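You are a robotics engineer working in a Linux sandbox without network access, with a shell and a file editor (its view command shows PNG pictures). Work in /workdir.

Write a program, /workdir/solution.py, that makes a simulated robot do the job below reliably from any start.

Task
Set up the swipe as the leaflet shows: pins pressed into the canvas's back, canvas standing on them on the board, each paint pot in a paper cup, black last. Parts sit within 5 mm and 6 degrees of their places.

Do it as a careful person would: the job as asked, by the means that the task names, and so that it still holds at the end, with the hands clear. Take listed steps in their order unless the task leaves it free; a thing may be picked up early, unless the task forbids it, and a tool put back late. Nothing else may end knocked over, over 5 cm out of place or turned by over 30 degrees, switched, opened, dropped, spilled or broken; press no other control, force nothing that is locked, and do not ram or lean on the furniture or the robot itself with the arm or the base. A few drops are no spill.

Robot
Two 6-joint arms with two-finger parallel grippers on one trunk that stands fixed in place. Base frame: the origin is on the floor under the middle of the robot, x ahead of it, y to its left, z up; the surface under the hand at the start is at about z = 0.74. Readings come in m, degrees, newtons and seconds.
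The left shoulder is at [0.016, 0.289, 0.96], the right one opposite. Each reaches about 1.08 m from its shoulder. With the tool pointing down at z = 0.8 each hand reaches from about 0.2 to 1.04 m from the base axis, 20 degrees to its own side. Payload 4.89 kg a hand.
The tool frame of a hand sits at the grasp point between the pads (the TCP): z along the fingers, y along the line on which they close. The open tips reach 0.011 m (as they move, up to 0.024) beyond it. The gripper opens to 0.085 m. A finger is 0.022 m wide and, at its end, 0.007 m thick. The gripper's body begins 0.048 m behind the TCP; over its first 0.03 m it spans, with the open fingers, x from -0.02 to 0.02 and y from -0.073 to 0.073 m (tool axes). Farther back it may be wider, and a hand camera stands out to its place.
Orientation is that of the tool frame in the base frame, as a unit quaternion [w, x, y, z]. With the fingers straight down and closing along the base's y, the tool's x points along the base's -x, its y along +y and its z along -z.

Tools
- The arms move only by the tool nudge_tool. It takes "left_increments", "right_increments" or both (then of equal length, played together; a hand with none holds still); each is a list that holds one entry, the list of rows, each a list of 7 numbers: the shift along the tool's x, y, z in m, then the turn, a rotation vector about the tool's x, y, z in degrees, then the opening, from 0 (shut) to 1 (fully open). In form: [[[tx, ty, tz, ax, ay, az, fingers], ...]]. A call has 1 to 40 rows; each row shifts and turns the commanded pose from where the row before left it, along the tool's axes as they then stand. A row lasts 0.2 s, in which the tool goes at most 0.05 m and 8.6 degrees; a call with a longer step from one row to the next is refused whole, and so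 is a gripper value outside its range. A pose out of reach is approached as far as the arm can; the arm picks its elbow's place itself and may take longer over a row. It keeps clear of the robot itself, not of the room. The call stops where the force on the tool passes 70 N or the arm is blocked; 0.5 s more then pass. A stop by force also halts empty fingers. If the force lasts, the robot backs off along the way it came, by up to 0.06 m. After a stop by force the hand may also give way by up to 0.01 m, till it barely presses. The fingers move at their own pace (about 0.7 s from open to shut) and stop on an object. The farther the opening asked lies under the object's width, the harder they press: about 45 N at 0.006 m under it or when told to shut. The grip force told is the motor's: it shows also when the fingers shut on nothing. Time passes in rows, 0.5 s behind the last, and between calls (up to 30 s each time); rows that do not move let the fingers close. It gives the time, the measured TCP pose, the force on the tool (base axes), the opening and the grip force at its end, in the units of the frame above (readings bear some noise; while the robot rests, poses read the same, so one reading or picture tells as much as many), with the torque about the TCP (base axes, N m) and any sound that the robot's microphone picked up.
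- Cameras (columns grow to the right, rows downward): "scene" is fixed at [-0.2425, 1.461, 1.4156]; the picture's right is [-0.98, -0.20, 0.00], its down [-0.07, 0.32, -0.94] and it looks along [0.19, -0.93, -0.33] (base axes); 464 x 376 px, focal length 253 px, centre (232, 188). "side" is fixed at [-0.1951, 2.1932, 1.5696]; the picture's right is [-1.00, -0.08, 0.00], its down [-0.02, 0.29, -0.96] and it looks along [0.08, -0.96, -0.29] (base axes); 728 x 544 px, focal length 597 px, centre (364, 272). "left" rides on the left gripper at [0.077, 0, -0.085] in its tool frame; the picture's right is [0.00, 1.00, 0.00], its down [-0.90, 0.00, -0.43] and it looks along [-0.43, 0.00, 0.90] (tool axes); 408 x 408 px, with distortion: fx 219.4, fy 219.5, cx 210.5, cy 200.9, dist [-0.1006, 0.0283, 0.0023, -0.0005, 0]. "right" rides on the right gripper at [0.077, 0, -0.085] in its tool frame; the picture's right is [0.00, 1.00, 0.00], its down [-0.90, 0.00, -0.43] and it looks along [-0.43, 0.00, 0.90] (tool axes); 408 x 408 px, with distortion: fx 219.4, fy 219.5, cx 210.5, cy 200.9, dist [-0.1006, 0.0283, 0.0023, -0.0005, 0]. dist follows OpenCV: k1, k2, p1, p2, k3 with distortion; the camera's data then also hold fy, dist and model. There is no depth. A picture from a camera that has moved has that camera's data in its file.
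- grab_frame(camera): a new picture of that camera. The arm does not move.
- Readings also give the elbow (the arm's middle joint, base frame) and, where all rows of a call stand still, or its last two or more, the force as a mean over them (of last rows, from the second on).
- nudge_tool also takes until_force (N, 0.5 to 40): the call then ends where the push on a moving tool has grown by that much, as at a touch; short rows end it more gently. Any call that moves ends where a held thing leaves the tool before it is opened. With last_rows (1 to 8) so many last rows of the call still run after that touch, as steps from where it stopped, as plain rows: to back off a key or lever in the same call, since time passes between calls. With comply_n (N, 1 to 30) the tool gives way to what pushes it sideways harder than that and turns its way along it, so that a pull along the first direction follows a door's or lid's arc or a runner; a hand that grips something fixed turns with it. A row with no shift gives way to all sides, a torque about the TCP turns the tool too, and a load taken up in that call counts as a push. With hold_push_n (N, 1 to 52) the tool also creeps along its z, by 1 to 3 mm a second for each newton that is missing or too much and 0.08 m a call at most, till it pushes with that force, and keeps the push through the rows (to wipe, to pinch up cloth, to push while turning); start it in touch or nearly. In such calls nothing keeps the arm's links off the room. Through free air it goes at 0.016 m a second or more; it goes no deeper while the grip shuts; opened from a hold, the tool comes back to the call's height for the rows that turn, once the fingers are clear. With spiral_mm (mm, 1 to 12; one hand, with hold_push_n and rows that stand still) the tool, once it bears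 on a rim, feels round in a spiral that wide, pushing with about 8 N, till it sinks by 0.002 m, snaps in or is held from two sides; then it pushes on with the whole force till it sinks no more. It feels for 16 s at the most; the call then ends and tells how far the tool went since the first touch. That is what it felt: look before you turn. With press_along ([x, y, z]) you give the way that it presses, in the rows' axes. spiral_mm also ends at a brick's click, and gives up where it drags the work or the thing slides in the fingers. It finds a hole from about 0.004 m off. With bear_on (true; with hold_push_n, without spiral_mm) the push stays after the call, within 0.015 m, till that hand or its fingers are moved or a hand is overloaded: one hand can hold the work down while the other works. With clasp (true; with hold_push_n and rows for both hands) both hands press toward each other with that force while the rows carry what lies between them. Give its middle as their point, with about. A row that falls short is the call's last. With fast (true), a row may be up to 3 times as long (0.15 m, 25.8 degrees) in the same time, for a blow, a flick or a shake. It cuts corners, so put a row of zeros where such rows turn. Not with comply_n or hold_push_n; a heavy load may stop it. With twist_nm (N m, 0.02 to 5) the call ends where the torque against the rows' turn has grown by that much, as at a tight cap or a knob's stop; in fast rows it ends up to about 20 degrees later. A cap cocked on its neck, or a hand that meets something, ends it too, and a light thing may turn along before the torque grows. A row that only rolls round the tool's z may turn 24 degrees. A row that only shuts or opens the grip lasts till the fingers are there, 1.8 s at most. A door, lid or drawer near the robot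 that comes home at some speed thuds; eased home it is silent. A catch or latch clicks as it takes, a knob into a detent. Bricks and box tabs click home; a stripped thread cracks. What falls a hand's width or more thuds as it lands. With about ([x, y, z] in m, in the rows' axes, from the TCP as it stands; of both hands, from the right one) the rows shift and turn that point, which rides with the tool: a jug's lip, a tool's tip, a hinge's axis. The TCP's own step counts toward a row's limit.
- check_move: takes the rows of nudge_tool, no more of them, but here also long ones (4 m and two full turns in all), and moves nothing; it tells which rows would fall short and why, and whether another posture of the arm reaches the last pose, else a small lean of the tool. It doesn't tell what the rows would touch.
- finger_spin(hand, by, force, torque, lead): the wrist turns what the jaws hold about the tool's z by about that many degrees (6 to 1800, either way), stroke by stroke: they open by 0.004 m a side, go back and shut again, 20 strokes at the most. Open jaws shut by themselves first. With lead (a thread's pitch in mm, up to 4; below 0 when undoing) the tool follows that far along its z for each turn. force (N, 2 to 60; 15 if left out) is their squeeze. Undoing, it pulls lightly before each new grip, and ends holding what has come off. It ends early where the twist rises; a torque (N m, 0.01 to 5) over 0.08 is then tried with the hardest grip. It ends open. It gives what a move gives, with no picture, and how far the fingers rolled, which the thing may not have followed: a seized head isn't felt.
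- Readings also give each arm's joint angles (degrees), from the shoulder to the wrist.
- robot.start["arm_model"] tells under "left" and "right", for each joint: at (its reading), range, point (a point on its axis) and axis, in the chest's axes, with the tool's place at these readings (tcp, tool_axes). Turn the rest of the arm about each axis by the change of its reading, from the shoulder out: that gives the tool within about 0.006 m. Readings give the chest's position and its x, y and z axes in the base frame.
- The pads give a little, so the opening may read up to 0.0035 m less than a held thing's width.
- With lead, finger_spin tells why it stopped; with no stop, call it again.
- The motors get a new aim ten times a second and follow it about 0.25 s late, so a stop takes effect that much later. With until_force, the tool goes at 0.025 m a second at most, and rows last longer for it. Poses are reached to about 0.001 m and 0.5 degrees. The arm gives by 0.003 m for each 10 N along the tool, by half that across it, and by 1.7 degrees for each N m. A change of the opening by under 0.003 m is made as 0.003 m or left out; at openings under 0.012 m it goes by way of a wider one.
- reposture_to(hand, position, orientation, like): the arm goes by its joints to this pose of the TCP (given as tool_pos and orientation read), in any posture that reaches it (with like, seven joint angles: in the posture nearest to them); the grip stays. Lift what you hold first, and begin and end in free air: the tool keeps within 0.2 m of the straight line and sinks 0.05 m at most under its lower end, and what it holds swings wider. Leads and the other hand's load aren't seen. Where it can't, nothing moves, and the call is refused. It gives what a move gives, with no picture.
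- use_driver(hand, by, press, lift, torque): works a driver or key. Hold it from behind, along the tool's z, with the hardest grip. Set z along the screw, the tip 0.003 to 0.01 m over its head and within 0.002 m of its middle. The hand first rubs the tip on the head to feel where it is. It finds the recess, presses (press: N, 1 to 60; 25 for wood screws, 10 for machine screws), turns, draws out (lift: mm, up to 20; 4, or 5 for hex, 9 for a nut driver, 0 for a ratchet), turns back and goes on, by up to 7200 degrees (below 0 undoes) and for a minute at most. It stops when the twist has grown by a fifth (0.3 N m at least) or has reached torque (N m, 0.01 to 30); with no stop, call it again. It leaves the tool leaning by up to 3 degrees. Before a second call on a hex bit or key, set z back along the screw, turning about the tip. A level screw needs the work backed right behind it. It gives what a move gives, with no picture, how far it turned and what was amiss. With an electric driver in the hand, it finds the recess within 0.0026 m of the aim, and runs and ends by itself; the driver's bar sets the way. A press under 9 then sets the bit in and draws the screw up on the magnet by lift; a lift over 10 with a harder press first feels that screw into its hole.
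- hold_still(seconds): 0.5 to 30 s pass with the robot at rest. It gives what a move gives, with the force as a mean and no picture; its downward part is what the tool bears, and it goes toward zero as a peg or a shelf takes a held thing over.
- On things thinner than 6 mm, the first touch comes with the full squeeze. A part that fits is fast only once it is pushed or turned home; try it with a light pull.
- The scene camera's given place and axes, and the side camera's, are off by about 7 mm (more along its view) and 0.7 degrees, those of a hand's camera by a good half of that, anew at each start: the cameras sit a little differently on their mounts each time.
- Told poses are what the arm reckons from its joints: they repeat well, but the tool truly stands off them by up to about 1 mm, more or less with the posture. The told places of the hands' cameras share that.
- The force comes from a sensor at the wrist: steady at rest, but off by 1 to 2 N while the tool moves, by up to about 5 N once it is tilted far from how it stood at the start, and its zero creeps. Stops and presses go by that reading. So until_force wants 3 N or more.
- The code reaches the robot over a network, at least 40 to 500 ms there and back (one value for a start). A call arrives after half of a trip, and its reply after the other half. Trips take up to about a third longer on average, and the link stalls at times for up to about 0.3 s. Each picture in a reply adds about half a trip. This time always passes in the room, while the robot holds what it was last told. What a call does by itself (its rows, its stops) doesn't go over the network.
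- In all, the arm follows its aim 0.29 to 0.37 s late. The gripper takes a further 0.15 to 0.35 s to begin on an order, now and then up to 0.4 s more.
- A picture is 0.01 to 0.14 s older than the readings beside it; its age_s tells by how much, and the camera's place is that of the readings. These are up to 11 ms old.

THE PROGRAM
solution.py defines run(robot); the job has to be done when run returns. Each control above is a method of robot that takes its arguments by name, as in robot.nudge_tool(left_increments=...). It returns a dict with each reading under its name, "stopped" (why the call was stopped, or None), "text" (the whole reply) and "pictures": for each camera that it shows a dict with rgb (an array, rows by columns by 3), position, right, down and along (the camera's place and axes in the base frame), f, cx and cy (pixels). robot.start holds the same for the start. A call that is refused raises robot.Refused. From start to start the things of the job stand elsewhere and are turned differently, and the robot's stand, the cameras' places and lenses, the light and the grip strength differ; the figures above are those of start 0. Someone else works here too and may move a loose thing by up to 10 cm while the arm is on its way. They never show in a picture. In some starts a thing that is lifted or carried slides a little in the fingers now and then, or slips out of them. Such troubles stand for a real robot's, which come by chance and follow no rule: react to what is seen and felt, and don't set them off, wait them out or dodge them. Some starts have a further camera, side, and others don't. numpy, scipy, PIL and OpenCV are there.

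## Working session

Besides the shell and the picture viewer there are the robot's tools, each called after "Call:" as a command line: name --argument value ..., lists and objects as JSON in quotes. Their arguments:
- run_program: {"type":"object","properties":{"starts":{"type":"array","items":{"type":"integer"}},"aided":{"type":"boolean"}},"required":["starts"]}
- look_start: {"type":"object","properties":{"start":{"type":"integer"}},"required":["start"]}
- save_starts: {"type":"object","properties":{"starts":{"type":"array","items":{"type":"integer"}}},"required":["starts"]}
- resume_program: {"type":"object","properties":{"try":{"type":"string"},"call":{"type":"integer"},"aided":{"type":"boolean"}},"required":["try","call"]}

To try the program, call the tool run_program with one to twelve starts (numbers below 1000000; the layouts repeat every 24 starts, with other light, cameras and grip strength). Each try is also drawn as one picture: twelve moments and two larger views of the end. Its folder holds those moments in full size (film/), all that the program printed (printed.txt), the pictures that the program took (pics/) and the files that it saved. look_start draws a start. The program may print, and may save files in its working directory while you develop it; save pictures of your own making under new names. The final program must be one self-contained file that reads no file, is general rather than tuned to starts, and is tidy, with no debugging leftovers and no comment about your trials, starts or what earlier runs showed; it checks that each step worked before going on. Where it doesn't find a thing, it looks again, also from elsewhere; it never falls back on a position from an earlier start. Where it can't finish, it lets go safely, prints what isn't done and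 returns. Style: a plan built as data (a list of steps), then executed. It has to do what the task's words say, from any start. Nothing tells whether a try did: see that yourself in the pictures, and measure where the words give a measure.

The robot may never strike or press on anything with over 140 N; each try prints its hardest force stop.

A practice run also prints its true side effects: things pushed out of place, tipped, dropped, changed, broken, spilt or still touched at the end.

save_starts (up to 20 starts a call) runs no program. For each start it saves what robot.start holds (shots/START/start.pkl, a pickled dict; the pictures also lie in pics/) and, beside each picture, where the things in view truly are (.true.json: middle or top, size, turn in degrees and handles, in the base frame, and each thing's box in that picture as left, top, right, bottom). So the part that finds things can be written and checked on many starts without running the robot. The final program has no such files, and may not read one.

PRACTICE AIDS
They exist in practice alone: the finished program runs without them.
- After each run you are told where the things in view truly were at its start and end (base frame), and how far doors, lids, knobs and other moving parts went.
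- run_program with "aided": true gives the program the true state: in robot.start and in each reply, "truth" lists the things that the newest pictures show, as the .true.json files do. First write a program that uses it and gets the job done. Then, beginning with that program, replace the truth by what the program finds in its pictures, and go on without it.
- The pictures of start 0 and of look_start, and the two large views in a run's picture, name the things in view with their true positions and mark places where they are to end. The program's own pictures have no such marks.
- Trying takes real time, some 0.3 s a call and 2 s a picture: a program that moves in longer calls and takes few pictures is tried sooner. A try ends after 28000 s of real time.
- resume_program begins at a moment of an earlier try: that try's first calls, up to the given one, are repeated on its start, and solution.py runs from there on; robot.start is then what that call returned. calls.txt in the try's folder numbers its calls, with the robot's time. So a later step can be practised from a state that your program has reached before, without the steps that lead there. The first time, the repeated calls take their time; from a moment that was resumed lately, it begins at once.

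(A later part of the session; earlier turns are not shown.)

```bash
cd /workdir && sed -n 285,340p src/g_steps.py; cat src/h_plan.py; cat debug.py; cat build.sh sumlog.sh seg.sh resume.sh
```

```text
                    + 3 * sum(apart(miss.at, thing.middle) < 0.05 for miss in scene.misses))
        for _ in range(5):
            thing = self.inspect(thing)
            grasp = direct_grasp(scene, self.hands, thing, goal)
            station = way_station(scene, self.hands, thing, goal) if grasp is None or grasp.cost > 9 else None
            note("   plan", thing.kind, thing.colour, thing.at, thing.axis, round(thing.score, 2))
            note("     ", grasp and (grasp.hand.side, grasp.style.opening, round(grasp.cost, 1), round(angle_between(grasp.axes[:, 2], -UP))),
                 station and (round(station[0], 1), station[1].hand.side, station[1].style.skews, round(angle_between(station[1].axes[:, 2], -UP)), station[2].at, station[2].axis))
            if grasp and not (station and station[0] < grasp.cost):
                return self.pick(thing, grasp)
            if station:
                self.pick(thing, station[1])
                thing = self.lay_down(station[2])
            elif not self.make_room(thing, 0.11, scene.loose):
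                scene.misses.append(Grasp(None, None, thing.middle, np.zeros((3, 3)), 0))
                raise Trouble(f"there is no way to take the {thing.kind}")
        raise Trouble(f"the {thing.kind} doesn't come to lie right")

    # ------------------------------------------------------------ pins

    def look_at_holes(self, hand=None):
        """Looks at the canvas that lies on its face till it is plain what its holes hold."""
        scene = self.scene
        if scene.lying is None:
            return
        hand, found = hand or self.hand_near(scene.lying), False
        for distance, yaw, lean in ((0.32, -75, 0), (0.4, 0, 4), (0.4, 70, 0), (0.5, -50, 0)):
            view = self.overlook(hand, scene.lying, distance, yaw, lean)
            if scene.note_canvas_and_pins(view, scene.lying, 0.3)[1]:
                scene.note_block(view, scene.lying, 0.25)
                found = True
                note("   holes", scene.lying, scene.holes, [(pin.at[:2], round(pin.score, 2)) for pin in scene.loose])
                if "unknown" not in scene.holes:
                    return
        if not found:
            scene.lying = None
            raise Trouble("the canvas is no longer where it was")

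    def press_pin(self):
        scene = self.scene
        self.search(self.left, self.take_in_left, lambda: scene.lying is not None and len(scene.stock("pin")) >= scene.holes.count("empty"))
        if scene.lying is None:
            raise Trouble("the canvas is not found")
        if "unknown" in scene.holes:
            return
        k = max((k for k, state in enumerate(scene.holes) if state == "empty"), key=lambda k: apart(scene.home("pin", k).at, SHOULDER))
        self.fetch(scene.home("pin", k))
        hand, (at, axes) = self.holder, self.aim_pin(k)
        hand.arrive(at + UP * 0.003, axes)
        snapped = hand.press_in(26)
        depth, scene.holes[k] = at[2] - hand.at[2], "unknown"
        note("   pressed", snapped, (hand.at - at) * 1000, hand.reply["time_s"], hand.reply["stopped"])
        if not snapped and (depth < PIN_LENGTH - PIN_BODY or apart(hand.at, at) > 0.004):
            hand.shift(UP * (max(depth, 0) + 0.012), 0.005)
            raise Trouble("the pin doesn't go in")
        self.let_go()


# ---------------------------------------------------------------- the plan

@dataclass
class Step:
    """What is to be so, the actions that do it and then look at the result, and the test whether it is so."""
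    name: str
    actions: list
    done: object
    tries: int = 8


def make_plan(job):
    scene = job.scene
    plan = [Step(f"{hand.side} camera tuned on the board", [partial(job.tune_camera, hand)], partial(job.tuned.count, hand), 3)
            for hand in (job.right, job.left)]
    plan += [Step(f"pin {n} pressed into the canvas", [job.press_pin, job.look_at_holes], lambda n=n: scene.holes.count("pin") >= n)
             for n in range(1, len(HOLES) + 1)]
    plan += [Step("canvas standing on the board", [job.stand_canvas, job.look_at_canvas], lambda: job.canvas_placed)]
    plan += [Step(f"cup {k + 1} in the rack", [partial(job.fill_well, "cup", k), partial(job.look_at_well, k)],
                  lambda k=k: scene.wells[k] in ("cup", "pot")) for k in range(len(WELLS))]
    plan += [Step(f"{colour} pot in its cup", [partial(job.fill_well, "pot", k), partial(job.look_at_well, k)],
                  lambda k=k: scene.wells[k] == "pot") for k, colour in enumerate(LEAFLET_ORDER)]
    return plan + [Step("set-up looked over", [job.review], lambda: job.reviewed), Step("hands clear", [job.clear_hands], job.hands_clear)]


def run(robot):
    job = Job(robot)
    plan, tries = make_plan(job), Counter()
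    while step := next((step for step in plan if not step.done()), None):
        if tries[step.name] == step.tries:
            print("Not done:", "; ".join(step.name for step in plan if not step.done()))
            return
        tries[step.name] += 1
        checkpoint(job, step)
        for action in step.actions:
            try:
                action()
            except Trouble as trouble:
                print(f"{step.name}: {trouble}")
                job.recover()
    print("The swipe is set up.")


import pickle, builtins, time as _time, os as _os, base64 as _b64
np.set_printoptions(precision=4,suppress=True,linewidth=200,legacy='1.25')
_log=open('log.txt','w',buffering=1)
def note(*a): builtins.print(*a,file=_log)
def print(*a):
    note(">>",*a)
    if a[0].startswith(("Not done","The swipe","out of")): builtins.print(a[0][:90])
_calls=[0]; _t0=_time.time(); RESUME=None; SKIP=None; DEADLINE=1e18
_drop=[]
class _Counting:
    def __init__(self,robot): self._r=robot; self.start=robot.start; self.Refused=robot.Refused
    def __getattr__(self,name):
        f=getattr(self._r,name)
        def call(**k):
            _calls[0]+=1
            if _drop and name=='nudge_tool':
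                rows=[v for n,v in k.items() if n.endswith('increments')][0][0]
                n=min(_drop.pop(),len(rows)-4); note('   DROP at row',n,'of',len(rows))
                rows[n:]=[r[:6]+[min(r[6]+0.2,1)] for r in rows[n:]]
            return f(**k)
        return call
class _Late(Exception): pass
def trace(h):
    if _time.time()>DEADLINE: raise _Late()
    p,R=h.measured(); L=h.reply
    extra=[l for l in L['text'].split('\n') if not l.startswith(('left','right','chest','time_s','truth','stopped')) and l.strip()]
    note(f"  . #{_calls[0]} {L['time_s']:.1f} {h.side[0]} {p} e{np.round((p-h.at)*1000,1)} F{h.force} g{h.gap} {h.squeeze} {(L['stopped'] or '')[:50]}",*[e[:150] for e in extra])
_n=[0]
def truth_note(view,thing,seen):
    ts=[t for t in (view.truth or []) if thing.kind in t['name'] and thing.colour in t['name']]
    if ts:
        ref=lambda x: x.at+x.axis*{'pin':0.022,'cup':0.0275,'pot':0.038}[x.kind]
        t=min(ts,key=lambda t:np.linalg.norm(ref(thing)-t['centre']))
        note('   TRUTH',thing.kind,'prior-true',np.round((ref(thing)-t['centre'])@view.tool_axes*1000,1),'tilt',round(angle_between(thing.axis,-UP)),t.get('tilt'),
             *(['seen-true',np.round((ref(seen)-t['centre'])@view.tool_axes*1000,1),round(angle_between(seen.axis,-UP))] if seen else ['gone',t['centre']]))
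def _saved_look(self):
    r=self.robot.grab_frame(camera=self.side); pic=r['pictures'][self.side]; _n[0]+=1
    v=View(pic,self.mount,self.gap,*self.measured())
    pickle.dump(dict(picture=pic,mount=self.mount.copy(),gap=v.gap,at=v.tool_at,axes=v.tool_axes,side=self.side,truth=r.get('truth')),open(f'v{_n[0]:03d}.pkl','wb'))
    note(f'  look v{_n[0]:03d} {self.side}')
    v.number=_n[0]; v.truth=r.get('truth')
    return v
Hand.look=_saved_look
def checkpoint(job,step):
    note(f'== STEP {step.name} #{_calls[0]} real {_time.time()-_t0:.0f} cpu {_time.process_time():.0f}')
    sc=dict(vars(job.scene)); sc['loose']=[vars(t) for t in sc['loose']]; sc['misses']=[]
    st=dict(calls=_calls[0],n=_n[0],scene=sc,tuned=[h.side for h in job.tuned],extra=dict(canvas_placed=job.canvas_placed,lost=job.lost,wary=job.wary),grip={h.side:g for h,g in job.canvas_grip.items()},
            hands=[{k:({a:b for a,b in v.items() if a not in('pictures','truth','arm_model')} if k=='reply' else v) for k,v in vars(h).items() if k!='robot'} for h in job.hands])
    pickle.dump(st,open(f's{_calls[0]:03d}.pkl','wb'))
_init=Job.__init__
def _job_init(self,robot):
    robot=_Counting(robot)
    if RESUME:
        st=pickle.loads(_b64.b64decode(RESUME)); robot.start=st['hands'][0]['reply']
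    _init(self,robot)
    note('cwd',_os.getcwd())
    if RESUME:
        _calls[0]=st['calls']; _n[0]=st['n']
        for h,d in zip(self.hands,st['hands']): vars(h).update(d)
        by={h.side:h for h in self.hands}
        vars(self.scene).update(st['scene']); self.scene.loose=[Thing(**t) for t in st['scene']['loose']]
        vars(self).update(st['extra']); self.tuned+=[by[s] for s in st['tuned']]; self.canvas_grip.update({by[s]:g for s,g in st['grip'].items()})
Job.__init__=_job_init
_plan=make_plan
def make_plan(job):
    plan=_plan(job)
    return [s for s in plan if not (SKIP and SKIP(job,s.name))]
_run=run
def run(robot):
    try: _run(robot)
    except _Late: print('out of real time')

_STARTS=[0.5488,0.5822,0.6467,0.5281,0.5869,0.6192,0.5441,0.5509,0.7038,0.5317,0.7072,0.556,0.6152,0.6411,0.6572,0.548,0.6126,0.5714,0.5331,0.5133,0.6522,0.5353,0.5335,0.522]
def which(job):
    x=round(job.left.robot.start['left_tool_pos'][0],4)
    return _STARTS.index(x) if x in _STARTS else -1
cd /workdir; cat src/*.py debug.py ${1:-/dev/null} > solution.py; python -c "import ast;ast.parse(open('solution.py').read())"
for s in "$@"; do echo "--- $s"; grep -E '^(>>|==)' runs/$s/log.txt | sed -E 's/ pressed into the canvas//; s/ in (the rack|its cup)//; s/ real.*//; s/== STEP //; s/the commanded pose.*//; s/Not done: (.{30}).*/Not done: \1/' | grep -v camera | awk '{ if ($1==">>") {sub(/^>> [^:]*: /,""); printf " [%s]", substr($0,1,75)} else printf "%s%s", (NR>1?" | ":""), $0} END {print ""}'; done
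# usage: sh seg.sh run from to
awk -v a=$2 -v b=$3 '/^  \. #/{n=substr($2,2)+0} /^== STEP/{match($0,/#[0-9]+/); n=substr($0,RSTART+1,RLENGTH-1)+0} n>=a && n<=b' runs/$1/log.txt | sed -E 's/ +/ /g; s/\[ /[/g; s/ \]/]/g; s/stopped in row ([0-9]+) \([a-z]+ hand\):/@\1/; s/; the commanded pose.*//' | cut -c1-${4:-150}
# usage: sh resume.sh runs/NNN_startK CALL [extra]
cd /workdir; f=$(printf "%s/s%03d.pkl" $1 $2); (echo "RESUME='$(base64 -w0 $f)'"; cat ${3:-/dev/null}) > /tmp/res.py; sh build.sh /tmp/res.py
```

```bash
cd /workdir && cat src/c_vision.py
```

```text
# ---------------------------------------------------------------- pictures

class View:
    """A hand camera's picture, placed by the tool's pose and the present estimate of the mount's error."""

    def __init__(self, picture, mount, gap, tool_at, tool_axes):
        self.mount, self.gap, self.tool_at, self.tool_axes = mount, gap, tool_at, tool_axes
        self.told_axes = Rotation.from_matrix(np.array([picture[k] for k in ("right", "down", "along")]).T).as_matrix()
        self.focal = np.array([picture["f"], picture.get("fy", picture["f"])], float)
        self.centre = np.array([picture["cx"], picture["cy"]], float) - 0.5
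        self.lens = np.asarray(picture.get("dist", np.zeros(5)), float)
        self.rgb = np.asarray(picture["rgb"], np.float32)
        self.tone = np.log(self.rgb + 8)
        self.light = np.log(self.rgb.mean(2) + 8)
        self.pale = self.tone.min(2)
        self.warm = self.tone[..., 0] - self.tone[..., 2]
        self.red = np.ascontiguousarray(self.rgb[..., 0]) / 100

    def pose(self, mount=None):
        mount = self.mount if mount is None else mount
        return self.tool_at + self.tool_axes @ CAMERA_AT + self.told_axes @ mount[:3], self.told_axes @ turn_by(mount[3:])

    @property
    def eye(self):
        return self.pose()[0]

    def pixels(self, points, mount=None):
        origin, axes = self.pose(mount)
        local = (np.asarray(points, float) - origin) @ axes
        depth = np.maximum(local[..., 2], 1e-4)
        x, y = np.clip(local[..., 0] / depth, -3, 3), np.clip(local[..., 1] / depth, -3, 3)
        k1, k2, p1, p2, k3 = self.lens
        r2 = x * x + y * y
        gain = 1 + r2 * (k1 + r2 * (k2 + r2 * k3))
        bent = np.stack([x * gain + 2 * p1 * x * y + p2 * (r2 + 2 * x * x),
                         y * gain + 2 * p2 * x * y + p1 * (r2 + 2 * y * y)], -1)
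        return bent * self.focal + self.centre

    def on_plane(self, pixel, z):
        bent = (np.asarray(pixel, float).reshape(1, 1, 2) - self.centre) / self.focal
        flat = cv2.undistortPointsIter(bent, np.eye(3), self.lens, None, None, (3, 30, 1e-8)).ravel()
        origin, axes = self.pose()
        ray = axes @ at_height(flat, 1.0)
        return origin + ray * (z - origin[2]) / min(ray[2], -1e-3)

    def shows(self, points):
        """Whether points lie in the picture and clear of the hand's own fingers."""
        pixels = self.pixels(points)
        x, y = np.moveaxis((pixels - self.centre) / self.focal, -1, 0)
        inside = ((pixels > 1) & (pixels < np.array(self.light.shape[::-1]) - 2)).all(-1)
        tips = self.tool_at + np.array([[0.011, -self.gap / 2, tip_reach(self.gap)],
                                        [0.011, self.gap / 2, tip_reach(self.gap)]]) @ self.tool_axes.T
        (left, top), (right, _) = (self.pixels(tips) - self.centre) / self.focal
        between = (x > left + 0.07 * (right - left) + 0.02) & (x < right - 0.07 * (right - left) - 0.02) & (y < 0.65)
        beside = np.maximum(np.maximum(left - x, x - right) - 0.12, 0)
        return inside & ((y < top - 0.025 + np.minimum(0.5 * beside, 0.15)) | between)

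    def sample(self, image, points):
        pixels = self.pixels(points).astype(np.float32)
        grid = pixels.reshape(-1, pixels.shape[-2], 2)
        values = cv2.remap(getattr(self, image), grid[..., 0], grid[..., 1], cv2.INTER_LINEAR, borderMode=cv2.BORDER_REPLICATE)
        return values.reshape(pixels.shape[:-1] + getattr(self, image).shape[2:])

    @cached_property
    def runs(self):
        """The direction of the edge at each pixel, as a complex number of twice its angle; near zero where there is only grain."""
        tone = cv2.GaussianBlur(self.tone, (0, 0), 1.0)
        slope = np.gradient(tone, axis=1) + 1j * np.gradient(tone, axis=0)
        return gaussian_filter((slope ** 2).sum(-1) / ((np.abs(slope) ** 2).sum(-1) + 0.02 ** 2), 1.0)

    def read(self, layer, points, shifts=np.zeros((1, 2))):
        """A layer's values at some points: a row for each shift in pixels."""
        columns, rows = np.moveaxis(np.round(self.pixels(points).reshape(-1, 2) + shifts[:, None]).astype(int), -1, 0)
        return layer[np.clip(rows, 0, layer.shape[0] - 1), np.clip(columns, 0, layer.shape[1] - 1)]

    def grain(self, point):
        """The size of a pixel at a point."""
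        return float(np.linalg.norm(point - self.eye) / self.focal[0])


class Plane:
    """A view redrawn as a map of a level plane."""

    def __init__(self, view, image, z, around, reach, step):
        axis = np.arange(-reach, reach, step)
        self.step = step
        self.grid = at_height(np.stack(np.meshgrid(around[0] + axis, around[1] + axis, indexing="ij"), -1), z)
        self.values = cv2.GaussianBlur(view.sample(image, self.grid), (0, 0), 0.6)
        self.shown = view.shows(self.grid).astype(np.float32)

    def shifted(self, layer, offset):
        shift = np.array([[1, 0, -offset[1] / self.step], [0, 1, -offset[0] / self.step]])
        return cv2.warpAffine(layer, shift, layer.shape[::-1])

    def match(self, probes, full, share):
        """How well each point fits a pattern of probes: an offset that is high in the image, then offsets that are lower."""
        total, squares, count = np.zeros((3,) + self.values.shape, np.float32)
        for high, *lower in probes:
            seen = self.shifted(self.shown, high) * self.shifted(self.shown, lower[-1]) > 0.99
            contrast = self.shifted(self.values, high) - sum(self.shifted(self.values, low) for low in lower) / len(lower)
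            vote = seen * np.tanh(contrast / full)
            total += vote
            squares += vote * vote
            count += seen
        mean = total / np.maximum(count, 1)
        spread = np.sqrt(np.maximum(squares / np.maximum(count, 1) - mean * mean, 0))
        return (mean - 0.5 * spread) * (count >= share * len(probes)) * (0.7 + 0.3 * count / len(probes))


# Round features: the image they show in, a radius that is light, radii that are darker, the contrast that counts fully.
MARKS = {
    "hole": ("light", (0.0085, 0.0), 0.25),
    "spot": ("light", (0.008, 0.018), 0.4),
    "well": ("light", (0.028, 0.018), 0.3),
    "rim": ("light", (0.0255, 0.021, 0.03), 0.08),
    "lid": ("pale", (0.025, 0.015), 0.4),
}


def find_marks(view, kind, z, around, reach, least, most=12):
    """Round features of a kind in the plane z, as rows of x, y, z and score, the best first."""
    image, radii, full = MARKS[kind]
    plane = Plane(view, image, z, around, reach + 0.035, 0.001 if reach < 0.15 else 0.0015)
    score = cv2.GaussianBlur(plane.match(spokes(20)[:, None] * np.array(radii)[:, None], full, 0.7), (0, 0), 1.0)
    window = np.ones((2 * int(min(radii[0], 0.02) / plane.step) + 1,) * 2, np.uint8)
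    peaks = (score >= cv2.dilate(score, window)) & (score > least) & (apart(plane.grid, around) < reach)
    found = np.column_stack([plane.grid[peaks], score[peaks]])
    return found[np.argsort(-found[:, 3])][:most]


def find_slab(view, image, half, z, around, reach, full):
    """The level rectangle that stands out best in an image, as its frame and its score."""
    plane = Plane(view, image, z, around, reach + half[0], 0.003)
    sides = np.vstack([lattice(np.linspace(-0.85, 0.85, 6), [-1, 1]), lattice([-1, 1], [-0.5, 0, 0.5])])
    outward = np.trunc(sides)
    probes = np.stack([sides * half - 0.007 * outward, sides * half + 0.018 * outward], 1)
    yaws = np.arange(-90.0, 90, 5)
    scores = np.array([cv2.GaussianBlur(plane.match(placed([0, 0, yaw], probes), full, 0.75), (0, 0), 2) for yaw in yaws])
    scores[:, apart(plane.grid, around) > reach] = -1
    turn, row, column = np.unravel_index(scores.argmax(), scores.shape)
    return np.array([*plane.grid[row, column, :2], yaws[turn]]), float(scores.max())


def fit_ring(view, image, centre, radius, shape, slack=0.004):
    """Fits a level circle to an edge (shape +1: lighter outside, -1: darker outside) or a light ridge (shape 0).

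    Gives its centre, its radius and the share of it that was seen, or None."""
    centre, ways = np.array(centre[:3], float), spokes(48)
    step, blur = 0.0002, max(0.0005, 0.6 * view.grain(centre))
    for span in (slack, max(0.002, 2 * blur)):
        radii = radius + np.arange(-span - 3 * blur, span + 3 * blur, step)
        points = centre + ways[:, None] * radii[:, None]
        profile = gaussian_filter1d(view.sample(image, points).astype(float), blur / step, axis=1, mode="nearest")
        slope = np.gradient(profile, axis=1)
        strength = shape * slope if shape else -np.gradient(slope, axis=1)
        strength[:, np.abs(radii - radius) > span] = -1
        best, top = radii[strength.argmax(1)], strength.max(1)
        usable = view.shows(centre + ways * radius) & (top > 0.15 * np.percentile(top, 75))
        if usable.sum() < 20:
            return None
        design, found = at_height(ways, 1.0)[usable], best[usable]
        triples = np.random.default_rng(0).integers(0, len(found), (60, 3))
        guesses = np.einsum("nij,nj->ni", np.linalg.pinv(design[triples]), found[triples])
        tolerance = max(0.0005, 0.6 * blur)
        errors = np.minimum(np.abs(guesses @ design.T - found), 1.5 * tolerance)
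        fit = guesses[(errors ** 2).sum(1).argmin()]
        for _ in range(3):
            good = np.abs(design @ fit - found) < 1.5 * tolerance
            if good.sum() < 16:
                return None
            fit = np.linalg.lstsq(design[good], found[good], rcond=None)[0]
        centre[:2] += fit[:2]
        radius = fit[2]
    return centre, radius, good.sum() / len(ways)


def fit_hole(view, centre):
    """The middle of one of the canvas's holes near a point, or None."""
    centre = np.array(centre[:3], float)
    axis = np.arange(-0.0105, 0.0106, 0.0003)
    offsets = at_height(np.stack(np.meshgrid(axis, axis), -1), 0.0)
    radius = np.linalg.norm(offsets, axis=-1)
    border, design = (radius > 0.0075) & (radius < 0.0105), at_height(offsets, 1.0)
    for _ in range(5):
        patch = view.sample("light", centre + offsets)
        dark = design @ np.linalg.lstsq(design[border], patch[border], rcond=None)[0] - patch
        depth = dark[radius < 0.005].max()
        weight = np.maximum(dark - 0.3 * depth, 0) * (radius < 0.0065)
        if depth < 0.12:
            return None
        centre += np.tensordot(weight, offsets, 2) / weight.sum()
    return centre if view.shows(centre + 0.007 * spokes(8)).all() and dark[border].std() < 0.25 * depth else None


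def fit_spot(view, centre):
    ring = fit_ring(view, "light", centre, SPOT_RADIUS, -1)
    return ring[0] if ring and ring[2] > 0.6 and abs(ring[1] - SPOT_RADIUS) < 0.002 else None


def fit_well(view, centre):
    ring = fit_ring(view, "light", centre, WELL_RADIUS, 1, 0.005)
    return ring[0] if ring and ring[2] > 0.5 and abs(ring[1] - WELL_RADIUS) < 0.003 else None


def match_frames(local, candidates, tolerance):
    """Frames that lay a pattern on found points (a list of them for each of its points), as (matches, frame), best first."""
    results = []
    for i, j in itertools.combinations(range(len(local)), 2):
        length = apart(local[i], local[j])
        for a, b in itertools.product(candidates[i], candidates[j]):
            if abs(apart(a, b) - length) < tolerance + 0.02 * length:
                pairs = {}
                for k, (point, found) in enumerate(zip(placed(fit_frame(local[[i, j]], [a, b]), local), candidates)):
                    if len(found) and apart(found, point).min() < 2 * tolerance + 0.01 * length:
                        pairs[k] = found[apart(found, point).argmin()]
                if len(pairs) > 1:
                    frame = fit_frame(local[list(pairs)], list(pairs.values()))
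                    error = apart(placed(frame, local[list(pairs)]), list(pairs.values())).sum()
                    results.append((len(pairs) - error / (4 * tolerance), pairs, frame))
    return [(pairs, frame) for _, pairs, frame in sorted(results, key=lambda result: -result[0])]


def round_edges(outline, at, axes, eye):
    """Points and outward normals on the silhouette of a turned body, whose outline runs from at along its z; axes may squash it."""
    eye = np.linalg.solve(axes, eye - at)
    s, r = outline.T
    ring, ways = spokes(24), np.diff(outline, axis=0, prepend=[[s[0], 0]], append=[[s[-1], 0]])
    axial, radial = unit(ways[:, ::-1] * [-1, 1]).T
    points, tangents = [], []
    for k in range(len(outline)):
        rim = ring * r[k] + UP * s[k]
        before, after = (np.sum((ring * radial[i] + UP * axial[i]) * (eye - rim), 1) for i in (k, k + 1))
        points += list(rim[before * after < 0])
        tangents += list(np.cross(UP, ring)[before * after < 0])
        cosine = (r[k] + axial[k + 1] / max(radial[k + 1], 1e-6) * (s[k] - eye[2])) / np.hypot(*eye[:2])
        if k + 1 < len(outline) and abs(cosine) < 1:
            count = int(np.linalg.norm(ways[k + 1]) / (0.25 * r[k]))
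            for way in heading(bearing(eye) + np.degrees(np.arccos(cosine)) * np.array([-1, 1])):
                run = way * ways[k + 1, 1] + UP * ways[k + 1, 0]
                points += [way * r[k] + UP * s[k] + run * (i + 0.5) / count for i in range(count)]
                tangents += [run] * count
    points = np.array(points)
    normals = unit(np.cross(tangents, points - eye))
    normals *= np.sign(np.sum(normals * (points - UP * np.clip(points[:, 2:], s[0] + 0.002, s[-1] - 0.002)), 1))[:, None]
    rays = points[:, None] + unit(points - eye)[:, None] * np.linspace(-s[-1], s[-1], 61)[:, None]
    hidden = np.hypot(rays[..., 0], rays[..., 1]) < np.interp(rays[..., 2], s, r, left=0, right=0) - 0.0008
    free = ~(hidden & (rays[..., 2] > s[0] + 0.0005) & (rays[..., 2] < s[-1] - 0.0005)).any(1)
    return points[free] @ axes.T + at, unit(normals[free] @ np.linalg.inv(axes))


def box_edges(half, at, axes, eye):
    """Points and outward normals on the silhouette of a box."""
    eye = (eye - at) @ axes
    points, normals = [], []
    for along, signs in itertools.product(range(3), CORNERS):
        across = [(along + 1) % 3, (along + 2) % 3]
        if np.prod(eye[across] * signs - half[across]) < 0:
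            edge = np.zeros((int(half[along] / 0.006) + 1, 3))
            edge[:, across], edge[:, along] = half[across] * signs, np.linspace(-1, 1, len(edge)) * (half[along] - 0.007)
            normal = unit(np.cross(np.eye(3)[along], edge[0] - eye))
            points += list(edge)
            normals += [normal * np.sign(normal @ edge[0])] * len(edge)
    return np.array(points) @ axes.T + at, np.array(normals) @ axes.T


def fit_outline(view, edges, at, axes, spread, slack, image="tone", shape=0):
    """Moves a body till its edges lie on edges of the picture (shape +1: higher outside, -1: lower outside, 0: any).

    The columns of spread are the likely errors of the given pose, as shifts and turns in radians.
    Gives the pose and the share of the edges in view that were found."""
    state, start, grain = np.zeros(spread.shape[1]), (at, axes), view.grain(at)
    share = 0.0
    for span in np.maximum(slack * np.array([1, 1, 0.6, 0.35, 0.2, 0.1, 0]), 1.8 * grain):
        points, normals = edges(at, axes, view.eye)
        shown = view.shows(points)
        if shown.sum() < 12:
            return at, axes, 0.0
        points, normals = points[shown], normals[shown]
        offsets = np.arange(-int(4 * span / grain) - 6, int(4 * span / grain) + 7) * grain / 4
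        profile = view.sample(image, points[:, None] + normals[:, None] * offsets[:, None]).astype(float)
        slope = 4 * gaussian_filter1d(profile, 2.0, axis=1, order=1, mode="nearest")
        strength = np.maximum(shape * slope, 0) if shape else np.linalg.norm(slope, axis=-1)
        peaks = (strength >= np.roll(strength, 1, 1)) & (strength > np.roll(strength, -1, 1)) & (np.abs(offsets) <= span)
        best = (peaks * np.minimum(strength, 0.1 + 0.3 * strength) * np.exp(-(offsets / span) ** 2)).argmax(1)
        before, top, after = (strength[np.arange(len(best)), (best + i) % len(offsets)] for i in (-1, 0, 1))
        found = offsets[best] + grain / 8 * np.clip((after - before) / (2 * top - before - after + 1e-9), -1, 1)
        sure = peaks[np.arange(len(best)), best] * np.clip(top / 0.02 - 0.5, 0, 1)
        design = np.hstack([normals, np.cross(points - at, normals)]) @ spread / grain
        step = np.zeros_like(state)
        for scale in np.geomspace(span / grain, max(0.5, 0.15 * span / grain), 5):
            weight = sure / (1 + ((found / grain - design @ step) / scale) ** 2) ** 2
            step = np.linalg.solve(design.T * weight @ design + np.eye(len(state)), design.T * weight @ found / grain - state)
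        share = float(np.mean(sure * (np.abs(found / grain - design @ step) < 0.9)))
        state += step
        motion = spread @ state
        at, axes = start[0] + motion[:3], turn_by(np.degrees(motion[3:])) @ start[1]
    return at, axes, share


def edge_votes(view, runs, points, normals, shifts=np.zeros((1, 2))):
    """How well a picture's edges run along an outline's points, from -1 to 1, and the outline's directions in the picture."""
    along = np.angle((view.pixels(points + 0.001 * np.cross(normals, unit(points - view.eye))) - view.pixels(points)) @ [1, 1j])
    return -(view.read(runs, points, shifts) * np.exp(-2j * along)).real, along


def leeway(shifts, turns, axes=np.eye(3)):
    """Likely errors of a pose, in metres along and degrees about the given axes."""
    return np.kron(np.eye(2), axes) * np.concatenate([shifts, np.radians(turns)])
```

```bash
cd /workdir && cat src/d_things.py
```

```text
# ---------------------------------------------------------------- finding things in a picture

BOARD_MARKS = np.vstack([HOLES, WELLS])
BOARD_HEIGHTS = np.array([SPOT_FLOOR] * len(HOLES) + [WELL_EDGE] * len(WELLS))


def board_points(frame):
    return np.column_stack([placed(frame, BOARD_MARKS), BOARD_HEIGHTS])


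def see_board(view, around, reach, filled=()):
    """The board's frame and its spots and wells in view, by their numbers, or None; filled gives the wells that hold cups."""
    spots = find_marks(view, "spot", SPOT_FLOOR, around, reach, 0.4, 8)
    wells = find_marks(view, "well", WELL_EDGE, around, reach, 0.4, 8)
    tops = np.array([[*thing.at, 0] for thing in filled]).reshape(-1, 4)
    for pairs, _ in match_frames(BOARD_MARKS, [spots] * len(HOLES) + [np.vstack([wells, tops])] * len(WELLS), 0.004)[:4]:
        fits = {k: (fit_spot if k < len(HOLES) else fit_well)(view, point) if point[3] else point[:3] for k, point in pairs.items()}
        fits = {k: point for k, point in fits.items() if point is not None}
        if len(fits) >= 5:
            frame = fit_frame(BOARD_MARKS[list(fits)], list(fits.values()))
            if min(fits) < len(HOLES) or abs(wrap(frame[2] + 90)) < 90:
                return frame, fits
    return None


def tune_mount(sightings, frame):
    """The camera mount's error and the board's frame that explain several sightings of the board, and what is left, in pixels."""
    seen = [(view, list(marks), view.pixels(np.array(list(marks.values())))) for view, marks in sightings]
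    likely = np.array([0.005] * 3 + [0.5] * 3)

    def errors(state):
        points = board_points(state[6:])
        misses = [(view.pixels(points[numbers], state[:6]) - pixels).ravel() for view, numbers, pixels in seen]
        return np.concatenate([*misses, 0.2 * state[:6] / likely])

    fit = least_squares(errors, np.concatenate([np.zeros(6), frame]), x_scale=[*likely, 0.005, 0.005, 0.5], loss="soft_l1", f_scale=0.3)
    return fit.x[:6], fit.x[6:], float(np.percentile(np.abs(fit.fun), 85))


HUES = {"green": 170, "teal": 191, "violet": 245, "magenta": 307}
FALLEN_SCORE = {"cup": 0.58, "pot": 0.45}
SLIDES = np.array([[0, 0, 0], [0, 0, 4], [0, 0, 8], [3, 0, 3], [-3, 0, 3]]) / 1000


@dataclass(eq=False)
class Thing:
    """A pin, cup or pot: the middle of its top, and its axis from there to its needle or foot."""
    kind: str
    at: np.ndarray
    axis: np.ndarray
    colour: str = ""
    score: float = 1.0
    evidence: float = 1.0

    @property
    def upright(self):
        return self.axis[2] < -0.9

    @property
    def lying(self):
        return abs(self.axis[2]) <= 0.9

    @property
    def middle(self):
        return self.at + self.axis * OUTLINES[self.kind][-1, 0] / 2

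    def rings(self):
        s, r = OUTLINES[self.kind].T[..., None, None]
        return self.at + (spokes(16) * r + UP * s) @ turn_onto(UP, self.axis).T

    def refit(self, view, spread, slack, squash=np.eye(3)):
        """This thing moved onto a picture's edges; its score is the share of its outline with an edge, its evidence how well they run along it."""
        image, shape = ("red", 1) if self.kind == "pin" else ("tone", 0)
        edges = partial(round_edges, OUTLINES[self.kind])
        at, axes, share = fit_outline(view, edges, self.at, squash @ turn_onto(UP, self.axis), spread, slack, image, shape)
        points, normals = edges(at, axes, view.eye)
        shown = view.shows(points)
        evidence = edge_votes(view, view.runs, points, normals)[0][0] @ shown / max(shown.sum(), 8)
        return Thing(self.kind, at, unit(axes[:, 2]), self.colour, share, float(evidence))


def centred(kind, middle, axis, colour=""):
    return Thing(kind, middle - axis * OUTLINES[kind][-1, 0] / 2, axis, colour)


def stances(kind):
    """How a thing can rest on a level top: the height of its middle and its axis."""
    (height, slope), length = LYING[kind], OUTLINES[kind][-1, 0]
    return [(length / 2, UP), (length / 2, -UP)] + [(height, axis) for axis in heading(np.arange(0, 360, 15), slope)]


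def see_held(view, thing):
    """A thing as the camera of the hand that holds it shows it; it may have slid in the fingers."""
    axes, soft = view.tool_axes, thing.kind == "cup"
    squash = np.eye(3) - 0.04 * soft * np.outer(axes[:, 1], axes[:, 1]) + 0.02 * soft * np.outer(axes[:, 0], axes[:, 0])
    spread = leeway([0.0007, 0.0005, 0.001], [0.3 if soft else 1] * 3, axes)
    fits = [replace(thing, at=thing.at + axes @ slide).refit(view, spread, 0.004, squash) for slide in SLIDES]
    return max(fits, key=lambda fit: fit.score + fit.evidence - 40 * np.linalg.norm(fit.at - thing.at))


def pin_blue(view):
    red, green, blue = np.moveaxis(view.tone, -1, 0)
    return ((blue - red > 0.65) & (blue - green > 0.35) & (green - red > 0.1)).astype(np.uint8)


def overlap(view, mask, thing):
    """How well a thing's silhouette and a mask agree around it, from 0 to 1."""
    rings = view.pixels(thing.rings())
    low, high = rings.min((0, 1)), rings.max((0, 1))
    zoom, corner = 48 / (high - low).max(), (low + high) / 2 - 0.75 * (high - low).max()
    drawn = np.zeros((72, 72), np.uint8)
    for pair in zip(rings, rings[1:]):
        hull = cv2.convexHull(np.round((np.vstack(pair) - corner) * zoom * 16).astype(np.int32))
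        cv2.fillConvexPoly(drawn, hull, 1, shift=4)
    seen = cv2.warpAffine(mask.astype(np.float32), np.column_stack([np.eye(2), -corner]) * zoom, drawn.shape)
    return float(np.minimum(seen, drawn).sum() / np.maximum(seen, drawn).sum())


def see_pins(view, ground):
    """Each pin in a picture, read in two ways: as a loose one and as one seated in the canvas; ground gives the height under a point."""
    count, labels, stats, centres = cv2.connectedComponentsWithStats(cv2.morphologyEx(pin_blue(view), cv2.MORPH_CLOSE, np.ones((3, 3))))
    readings = []
    for k in range(1, count):
        rough = view.on_plane(centres[k], TABLE + 0.012)
        if view.grain(rough) > 0.004 or not 2e-4 < stats[k, cv2.CC_STAT_AREA] * view.grain(rough) ** 2 < 2.5e-3:
            continue
        mask, floor = labels == k, ground(view.on_plane(centres[k], CANVAS_BACK + 0.012))
        seated = centred("pin", view.on_plane(centres[k], CANVAS_BACK + PIN_BODY / 2), -UP)
        guesses = [centred("pin", view.on_plane(centres[k], z + height), axis)
                   for z in {TABLE, floor} for height, axis in stances("pin") if axis[2] > 0]
        guesses = sorted(guesses, key=lambda pin: -overlap(view, mask, pin))
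        opposite = next((pin for pin in guesses if pin.axis @ guesses[0].axis < -0.7), guesses[0])
        fits = [pin.refit(view, leeway([0.004, 0.004, 0], [0, 0, 15]), 0.004) for pin in (seated, *guesses[:2], opposite)]
        for pin in fits:
            pin.score = (0.4 * pin.score + 0.6 * overlap(view, mask, pin)) * (view.shows(pin.rings()).mean() > 0.8)
        readings.append((max(fits[1:], key=lambda pin: pin.score), fits[0]))
    return readings


def fit_box(view, half, at, axes, spread, slack):
    return fit_outline(view, lambda *pose: box_edges(half, *pose), at, axes, spread, slack)


def fit_slab(view, half, frame, top, slack):
    """A level box's frame, moved onto the edges that a picture shows, and the share of them that was found."""
    spread = leeway([slack / 2, slack / 2, 0], [0, 0, 300 * slack])
    at, axes, share = fit_box(view, half, at_height(frame, top - half[2]), rot("z", frame[2]), spread, slack)
    return np.array([*at[:2], bearing(axes[:, 0])]), share


def see_hole(view, around, reach):
    """The middle of the canvas's hole near a point, or None."""
    marks = find_marks(view, "hole", CANVAS_BACK, around, reach, 0.25, 1)
    return fit_hole(view, marks[0]) if len(marks) else None


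def see_canvas(view, pins, around, reach):
    """The frame of the canvas that lies on its face, from its holes and the pins that may be seated in it, or None."""
    holes = [fit_hole(view, mark) for mark in find_marks(view, "hole", CANVAS_BACK, around, reach, 0.35, 30)]
    corners = np.array([hole for hole in holes if hole is not None] + [pin.at for pin in pins]).reshape(-1, 3)
    for pairs, frame in match_frames(HOLES, [corners] * len(HOLES), 0.002)[:30]:
        outlined, share = fit_slab(view, CANVAS_BOX, frame, CANVAS_BACK, 0.003)
        if apart(outlined, frame) < 0.003 and share + 0.15 * len(pairs) > 1.0:
            return frame if len(pairs) > 2 else outlined
    return None


def see_slab(view, image, half, top, around, reach):
    """The frame of a level box that stands out in an image, or None."""
    frame, score = find_slab(view, image, half[:2], top, around, reach, 0.25)
    frame, share = fit_slab(view, half, frame, top, 0.01)
    note("   slab", image, frame, round(score, 2), round(share, 2))
    return frame if score > 0.3 and share > 0.55 else None


def paint_colour(view, paint, white):
    """The name of the colour at some points beside those of a lid's white ring, or None if it is no paint's."""
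    paint, white = view.sample("rgb", paint).reshape(-1, 3), np.median(view.sample("rgb", white), 0)
    shade = np.median(paint[np.argsort(paint.min(1))[:len(paint) // 2]], 0) / np.maximum(white, 1)
    hue, strength, value = cv2.cvtColor(shade.astype(np.float32).reshape(1, 1, 3), cv2.COLOR_RGB2HSV).ravel()
    if value < 0.3:
        return "black" if white[0] + 8 < 1.45 * (white[2] + 8) else None
    name = min(HUES, key=lambda name: abs(wrap(hue - HUES[name])))
    return name if strength > 0.45 and abs(wrap(hue - HUES[name])) < 20 else None


def see_pots(view, z, around, reach):
    """The upright pots whose lids lie in the plane z."""
    pots = []
    for mark in find_marks(view, "lid", z, around, reach, 0.6, 16):
        ring = fit_ring(view, "pale", mark, LID_DISC - 0.001, 1)
        if ring and ring[2] > 0.6 and 0.7 < ring[1] / LID_DISC < 1.08:
            disc, near, far = view.sample("pale", ring[0] + spokes(24) * np.array([0.012, 0.0235, 0.0265])[:, None, None])
            colour = paint_colour(view, ring[0] + spokes(16) * np.array([0.005, 0.01, 0.015])[:, None, None], ring[0] + spokes(24) * 0.025)
            if colour and np.median(far - disc) > 0.6 * np.median(near - disc) > 0.1:
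                body = Thing("pot", ring[0], -UP).refit(view, leeway([0.001, 0.001, 0], [0, 0, 0]), 0.002)
                pots.append(Thing("pot", ring[0], -UP, colour, mark[3] * ring[2] * (0.5 + 0.5 * body.score)))
    return [pot for pot in pots if pot.score > 0.45]


def see_cups(view, z, around, reach):
    """The upright, empty cups whose rims lie in the plane z."""
    cups = []
    for mark in find_marks(view, "rim", z, around, reach, 0.2, 20):
        ring = fit_ring(view, "light", mark, CUP_RIM, 0, 0.003)
        if ring and ring[2] > 0.6 and abs(ring[1] - CUP_RIM) < 0.0015:
            inside, rim = (np.median(view.sample("tone", ring[0] + spokes(16) * radius), 0) for radius in (0.012, ring[1]))
            body = Thing("cup", ring[0], -UP).refit(view, leeway([0.001, 0.001, 0], [0, 0, 0]), 0.002)
            if np.ptp(inside - rim) < 0.4 and np.mean(rim - inside) < 1.9:
                cups.append(Thing("cup", ring[0], -UP, score=ring[2] * body.score))
    return [cup for cup in cups if cup.score > 0.5]


def wall_points(view, thing, stations):
    """Points on the side of a thing's wall that faces the camera: a row round it for each station."""
    front = unit(np.cross(thing.axis, np.cross(view.eye - thing.middle, thing.axis)))
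    ways = heading(np.linspace(-60, 60, 7))[:, :2] @ [front, np.cross(thing.axis, front)]
    return thing.at + (thing.axis * stations[:, None])[:, None] + ways * np.interp(stations, *OUTLINES[thing.kind].T)[:, None, None]


class Cues:
    """What tells a fallen cup or pot in a picture: the run of its edges, and where it shows white or paint beside the table's colour."""

    def __init__(self, view, standing):
        tone = cv2.GaussianBlur(view.tone, (0, 0), 1.0)
        shade = np.exp(tone - np.median(tone[view.light > np.percentile(view.light, 45)], 0))
        hue, strength, value = np.moveaxis(cv2.cvtColor(shade, cv2.COLOR_RGB2HSV), -1, 0)
        white, paint = (value > 0.45) & (strength < 0.22), (value < 0.3) | (strength > 0.3) & (abs(hue - 240) < 90)
        covered = np.zeros(white.shape, np.uint8)
        for thing in standing:
            cv2.fillConvexPoly(covered, cv2.convexHull(np.round(view.pixels(thing.rings())).reshape(-1, 2).astype(np.int32)), 1)
        covered = cv2.dilate(covered, np.ones((3, 3))) > 0
        self.view, self.runs = view, np.where(covered, 0, view.runs)
        self.white, self.paint = (np.where(covered, 0.6, mask) for mask in (white, paint))

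    def match(self, thing, shifts=np.zeros((1, 2))):
        """How well a thing fits the picture, for some shifts in pixels."""
        view, length = self.view, OUTLINES[thing.kind][-1, 0]
        votes, along = edge_votes(view, self.runs, *round_edges(OUTLINES[thing.kind], thing.at, turn_onto(UP, thing.axis), view.eye), shifts)
        sides = np.round((np.degrees(along) - bearing(view.pixels(thing.middle) - view.pixels(thing.at))) / 90) % 4
        worst = np.min([votes[:, sides == side].mean(1) for side in np.unique(sides)], 0)
        edges = np.maximum(0.7 * votes.mean(1) + 0.3 * worst, 0)
        top, wall = np.split(wall_points(view, thing, np.array([0.07, 0.25, 0.45, 0.65, 0.9]) * length), [1])
        body = self.paint if thing.kind == "pot" else self.white
        return edges * view.read(body, wall, shifts).mean(1) * np.minimum(0.3 + view.read(self.white, top, shifts).mean(1), 1)

    def settle(self, guess):
        """A guess fitted to the picture and scored; a pot must show a paint, and a cup a wall that is smooth and round."""
        view, fit = self.view, guess.refit(self.view, leeway([0.003, 0.003, 0.002], [5, 5, 8]), 0.005)
        wall = wall_points(view, fit, np.linspace(0.25, 0.85, 8) * OUTLINES[fit.kind][-1, 0])
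        fit.score = (0.4 * fit.score + 0.8 * self.match(fit)[0]) * (view.shows(fit.rings()).mean() > 0.9)
        if fit.kind == "pot":
            fit.colour = paint_colour(view, wall, wall_points(view, fit, np.array([0.004]))[0])
            fit.score *= fit.colour is not None
        else:
            tones = view.sample("light", wall)
            across = np.median(tones, 0)
            rough, bow = np.median(np.abs(tones - across).mean(0)), across[2:5].mean() - across[[0, -1]].mean()
            fit.score *= np.clip(1.4 - 6 * rough, 0, 1) * np.clip(0.6 + 3 * bow, 0, 1)
        return fit


def see_fallen(cues, kind, ground, around, reach, wells):
    """The cups or pots that lie on their side, on the table or on a flat thing, and the cups that stick askew in some wells."""
    view, guesses, steps = cues.view, [], np.arange(-reach, reach + 0.01, 0.05)
    for well, way in itertools.product(wells if kind == "cup" else [], range(0, 360, 15)):
        guess = centred(kind, at_height(well, ASKEW_HEIGHT) - 0.007 * heading(way), heading(way, -45))
        guesses.append(replace(guess, score=cues.match(guess)[0]))
    for tile in at_height(lattice(steps, steps) + around[:2], TABLE + 0.025):
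        shifts = lattice(*[np.arange(-1, 1, 2 * view.grain(tile) / 0.028) * 0.028 / view.grain(tile)] * 2)
        if apart(tile, around) < reach + 0.02 and view.shows(tile) and (kind == "cup" or view.read(cues.paint, tile, shifts).mean() > 0.1):
            for z, (height, axis) in itertools.product({ground(tile + 0.025 * way) for way in spokes(4)}, stances(kind)[2:]):
                middle = at_height(tile, z + height)
                scores = cues.match(centred(kind, middle, axis), shifts)
                middle = view.on_plane(view.pixels(middle) + shifts[scores.argmax()], middle[2])
                if scores.max() > 0.15 and ground(middle) == z:
                    guesses.append(replace(centred(kind, middle, axis), score=scores.max()))
    fits, things = [], []
    for guess in sorted(guesses, key=lambda guess: -guess.score):
        if guess.score > 0.15 and len(fits) < 40 and sum(apart(guess.middle, fit.middle) < 0.025 for fit in fits) < 8:
            fits += [cues.settle(guess), cues.settle(centred(kind, guess.middle, guess.axis * [-1, -1, 1]))]
    for thing in sorted(fits, key=lambda fit: -fit.score):
        if thing.score > FALLEN_SCORE[kind] and all(apart(thing.middle, other.middle) > 0.035 for other in things):
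            things.append(thing)
    return things
```

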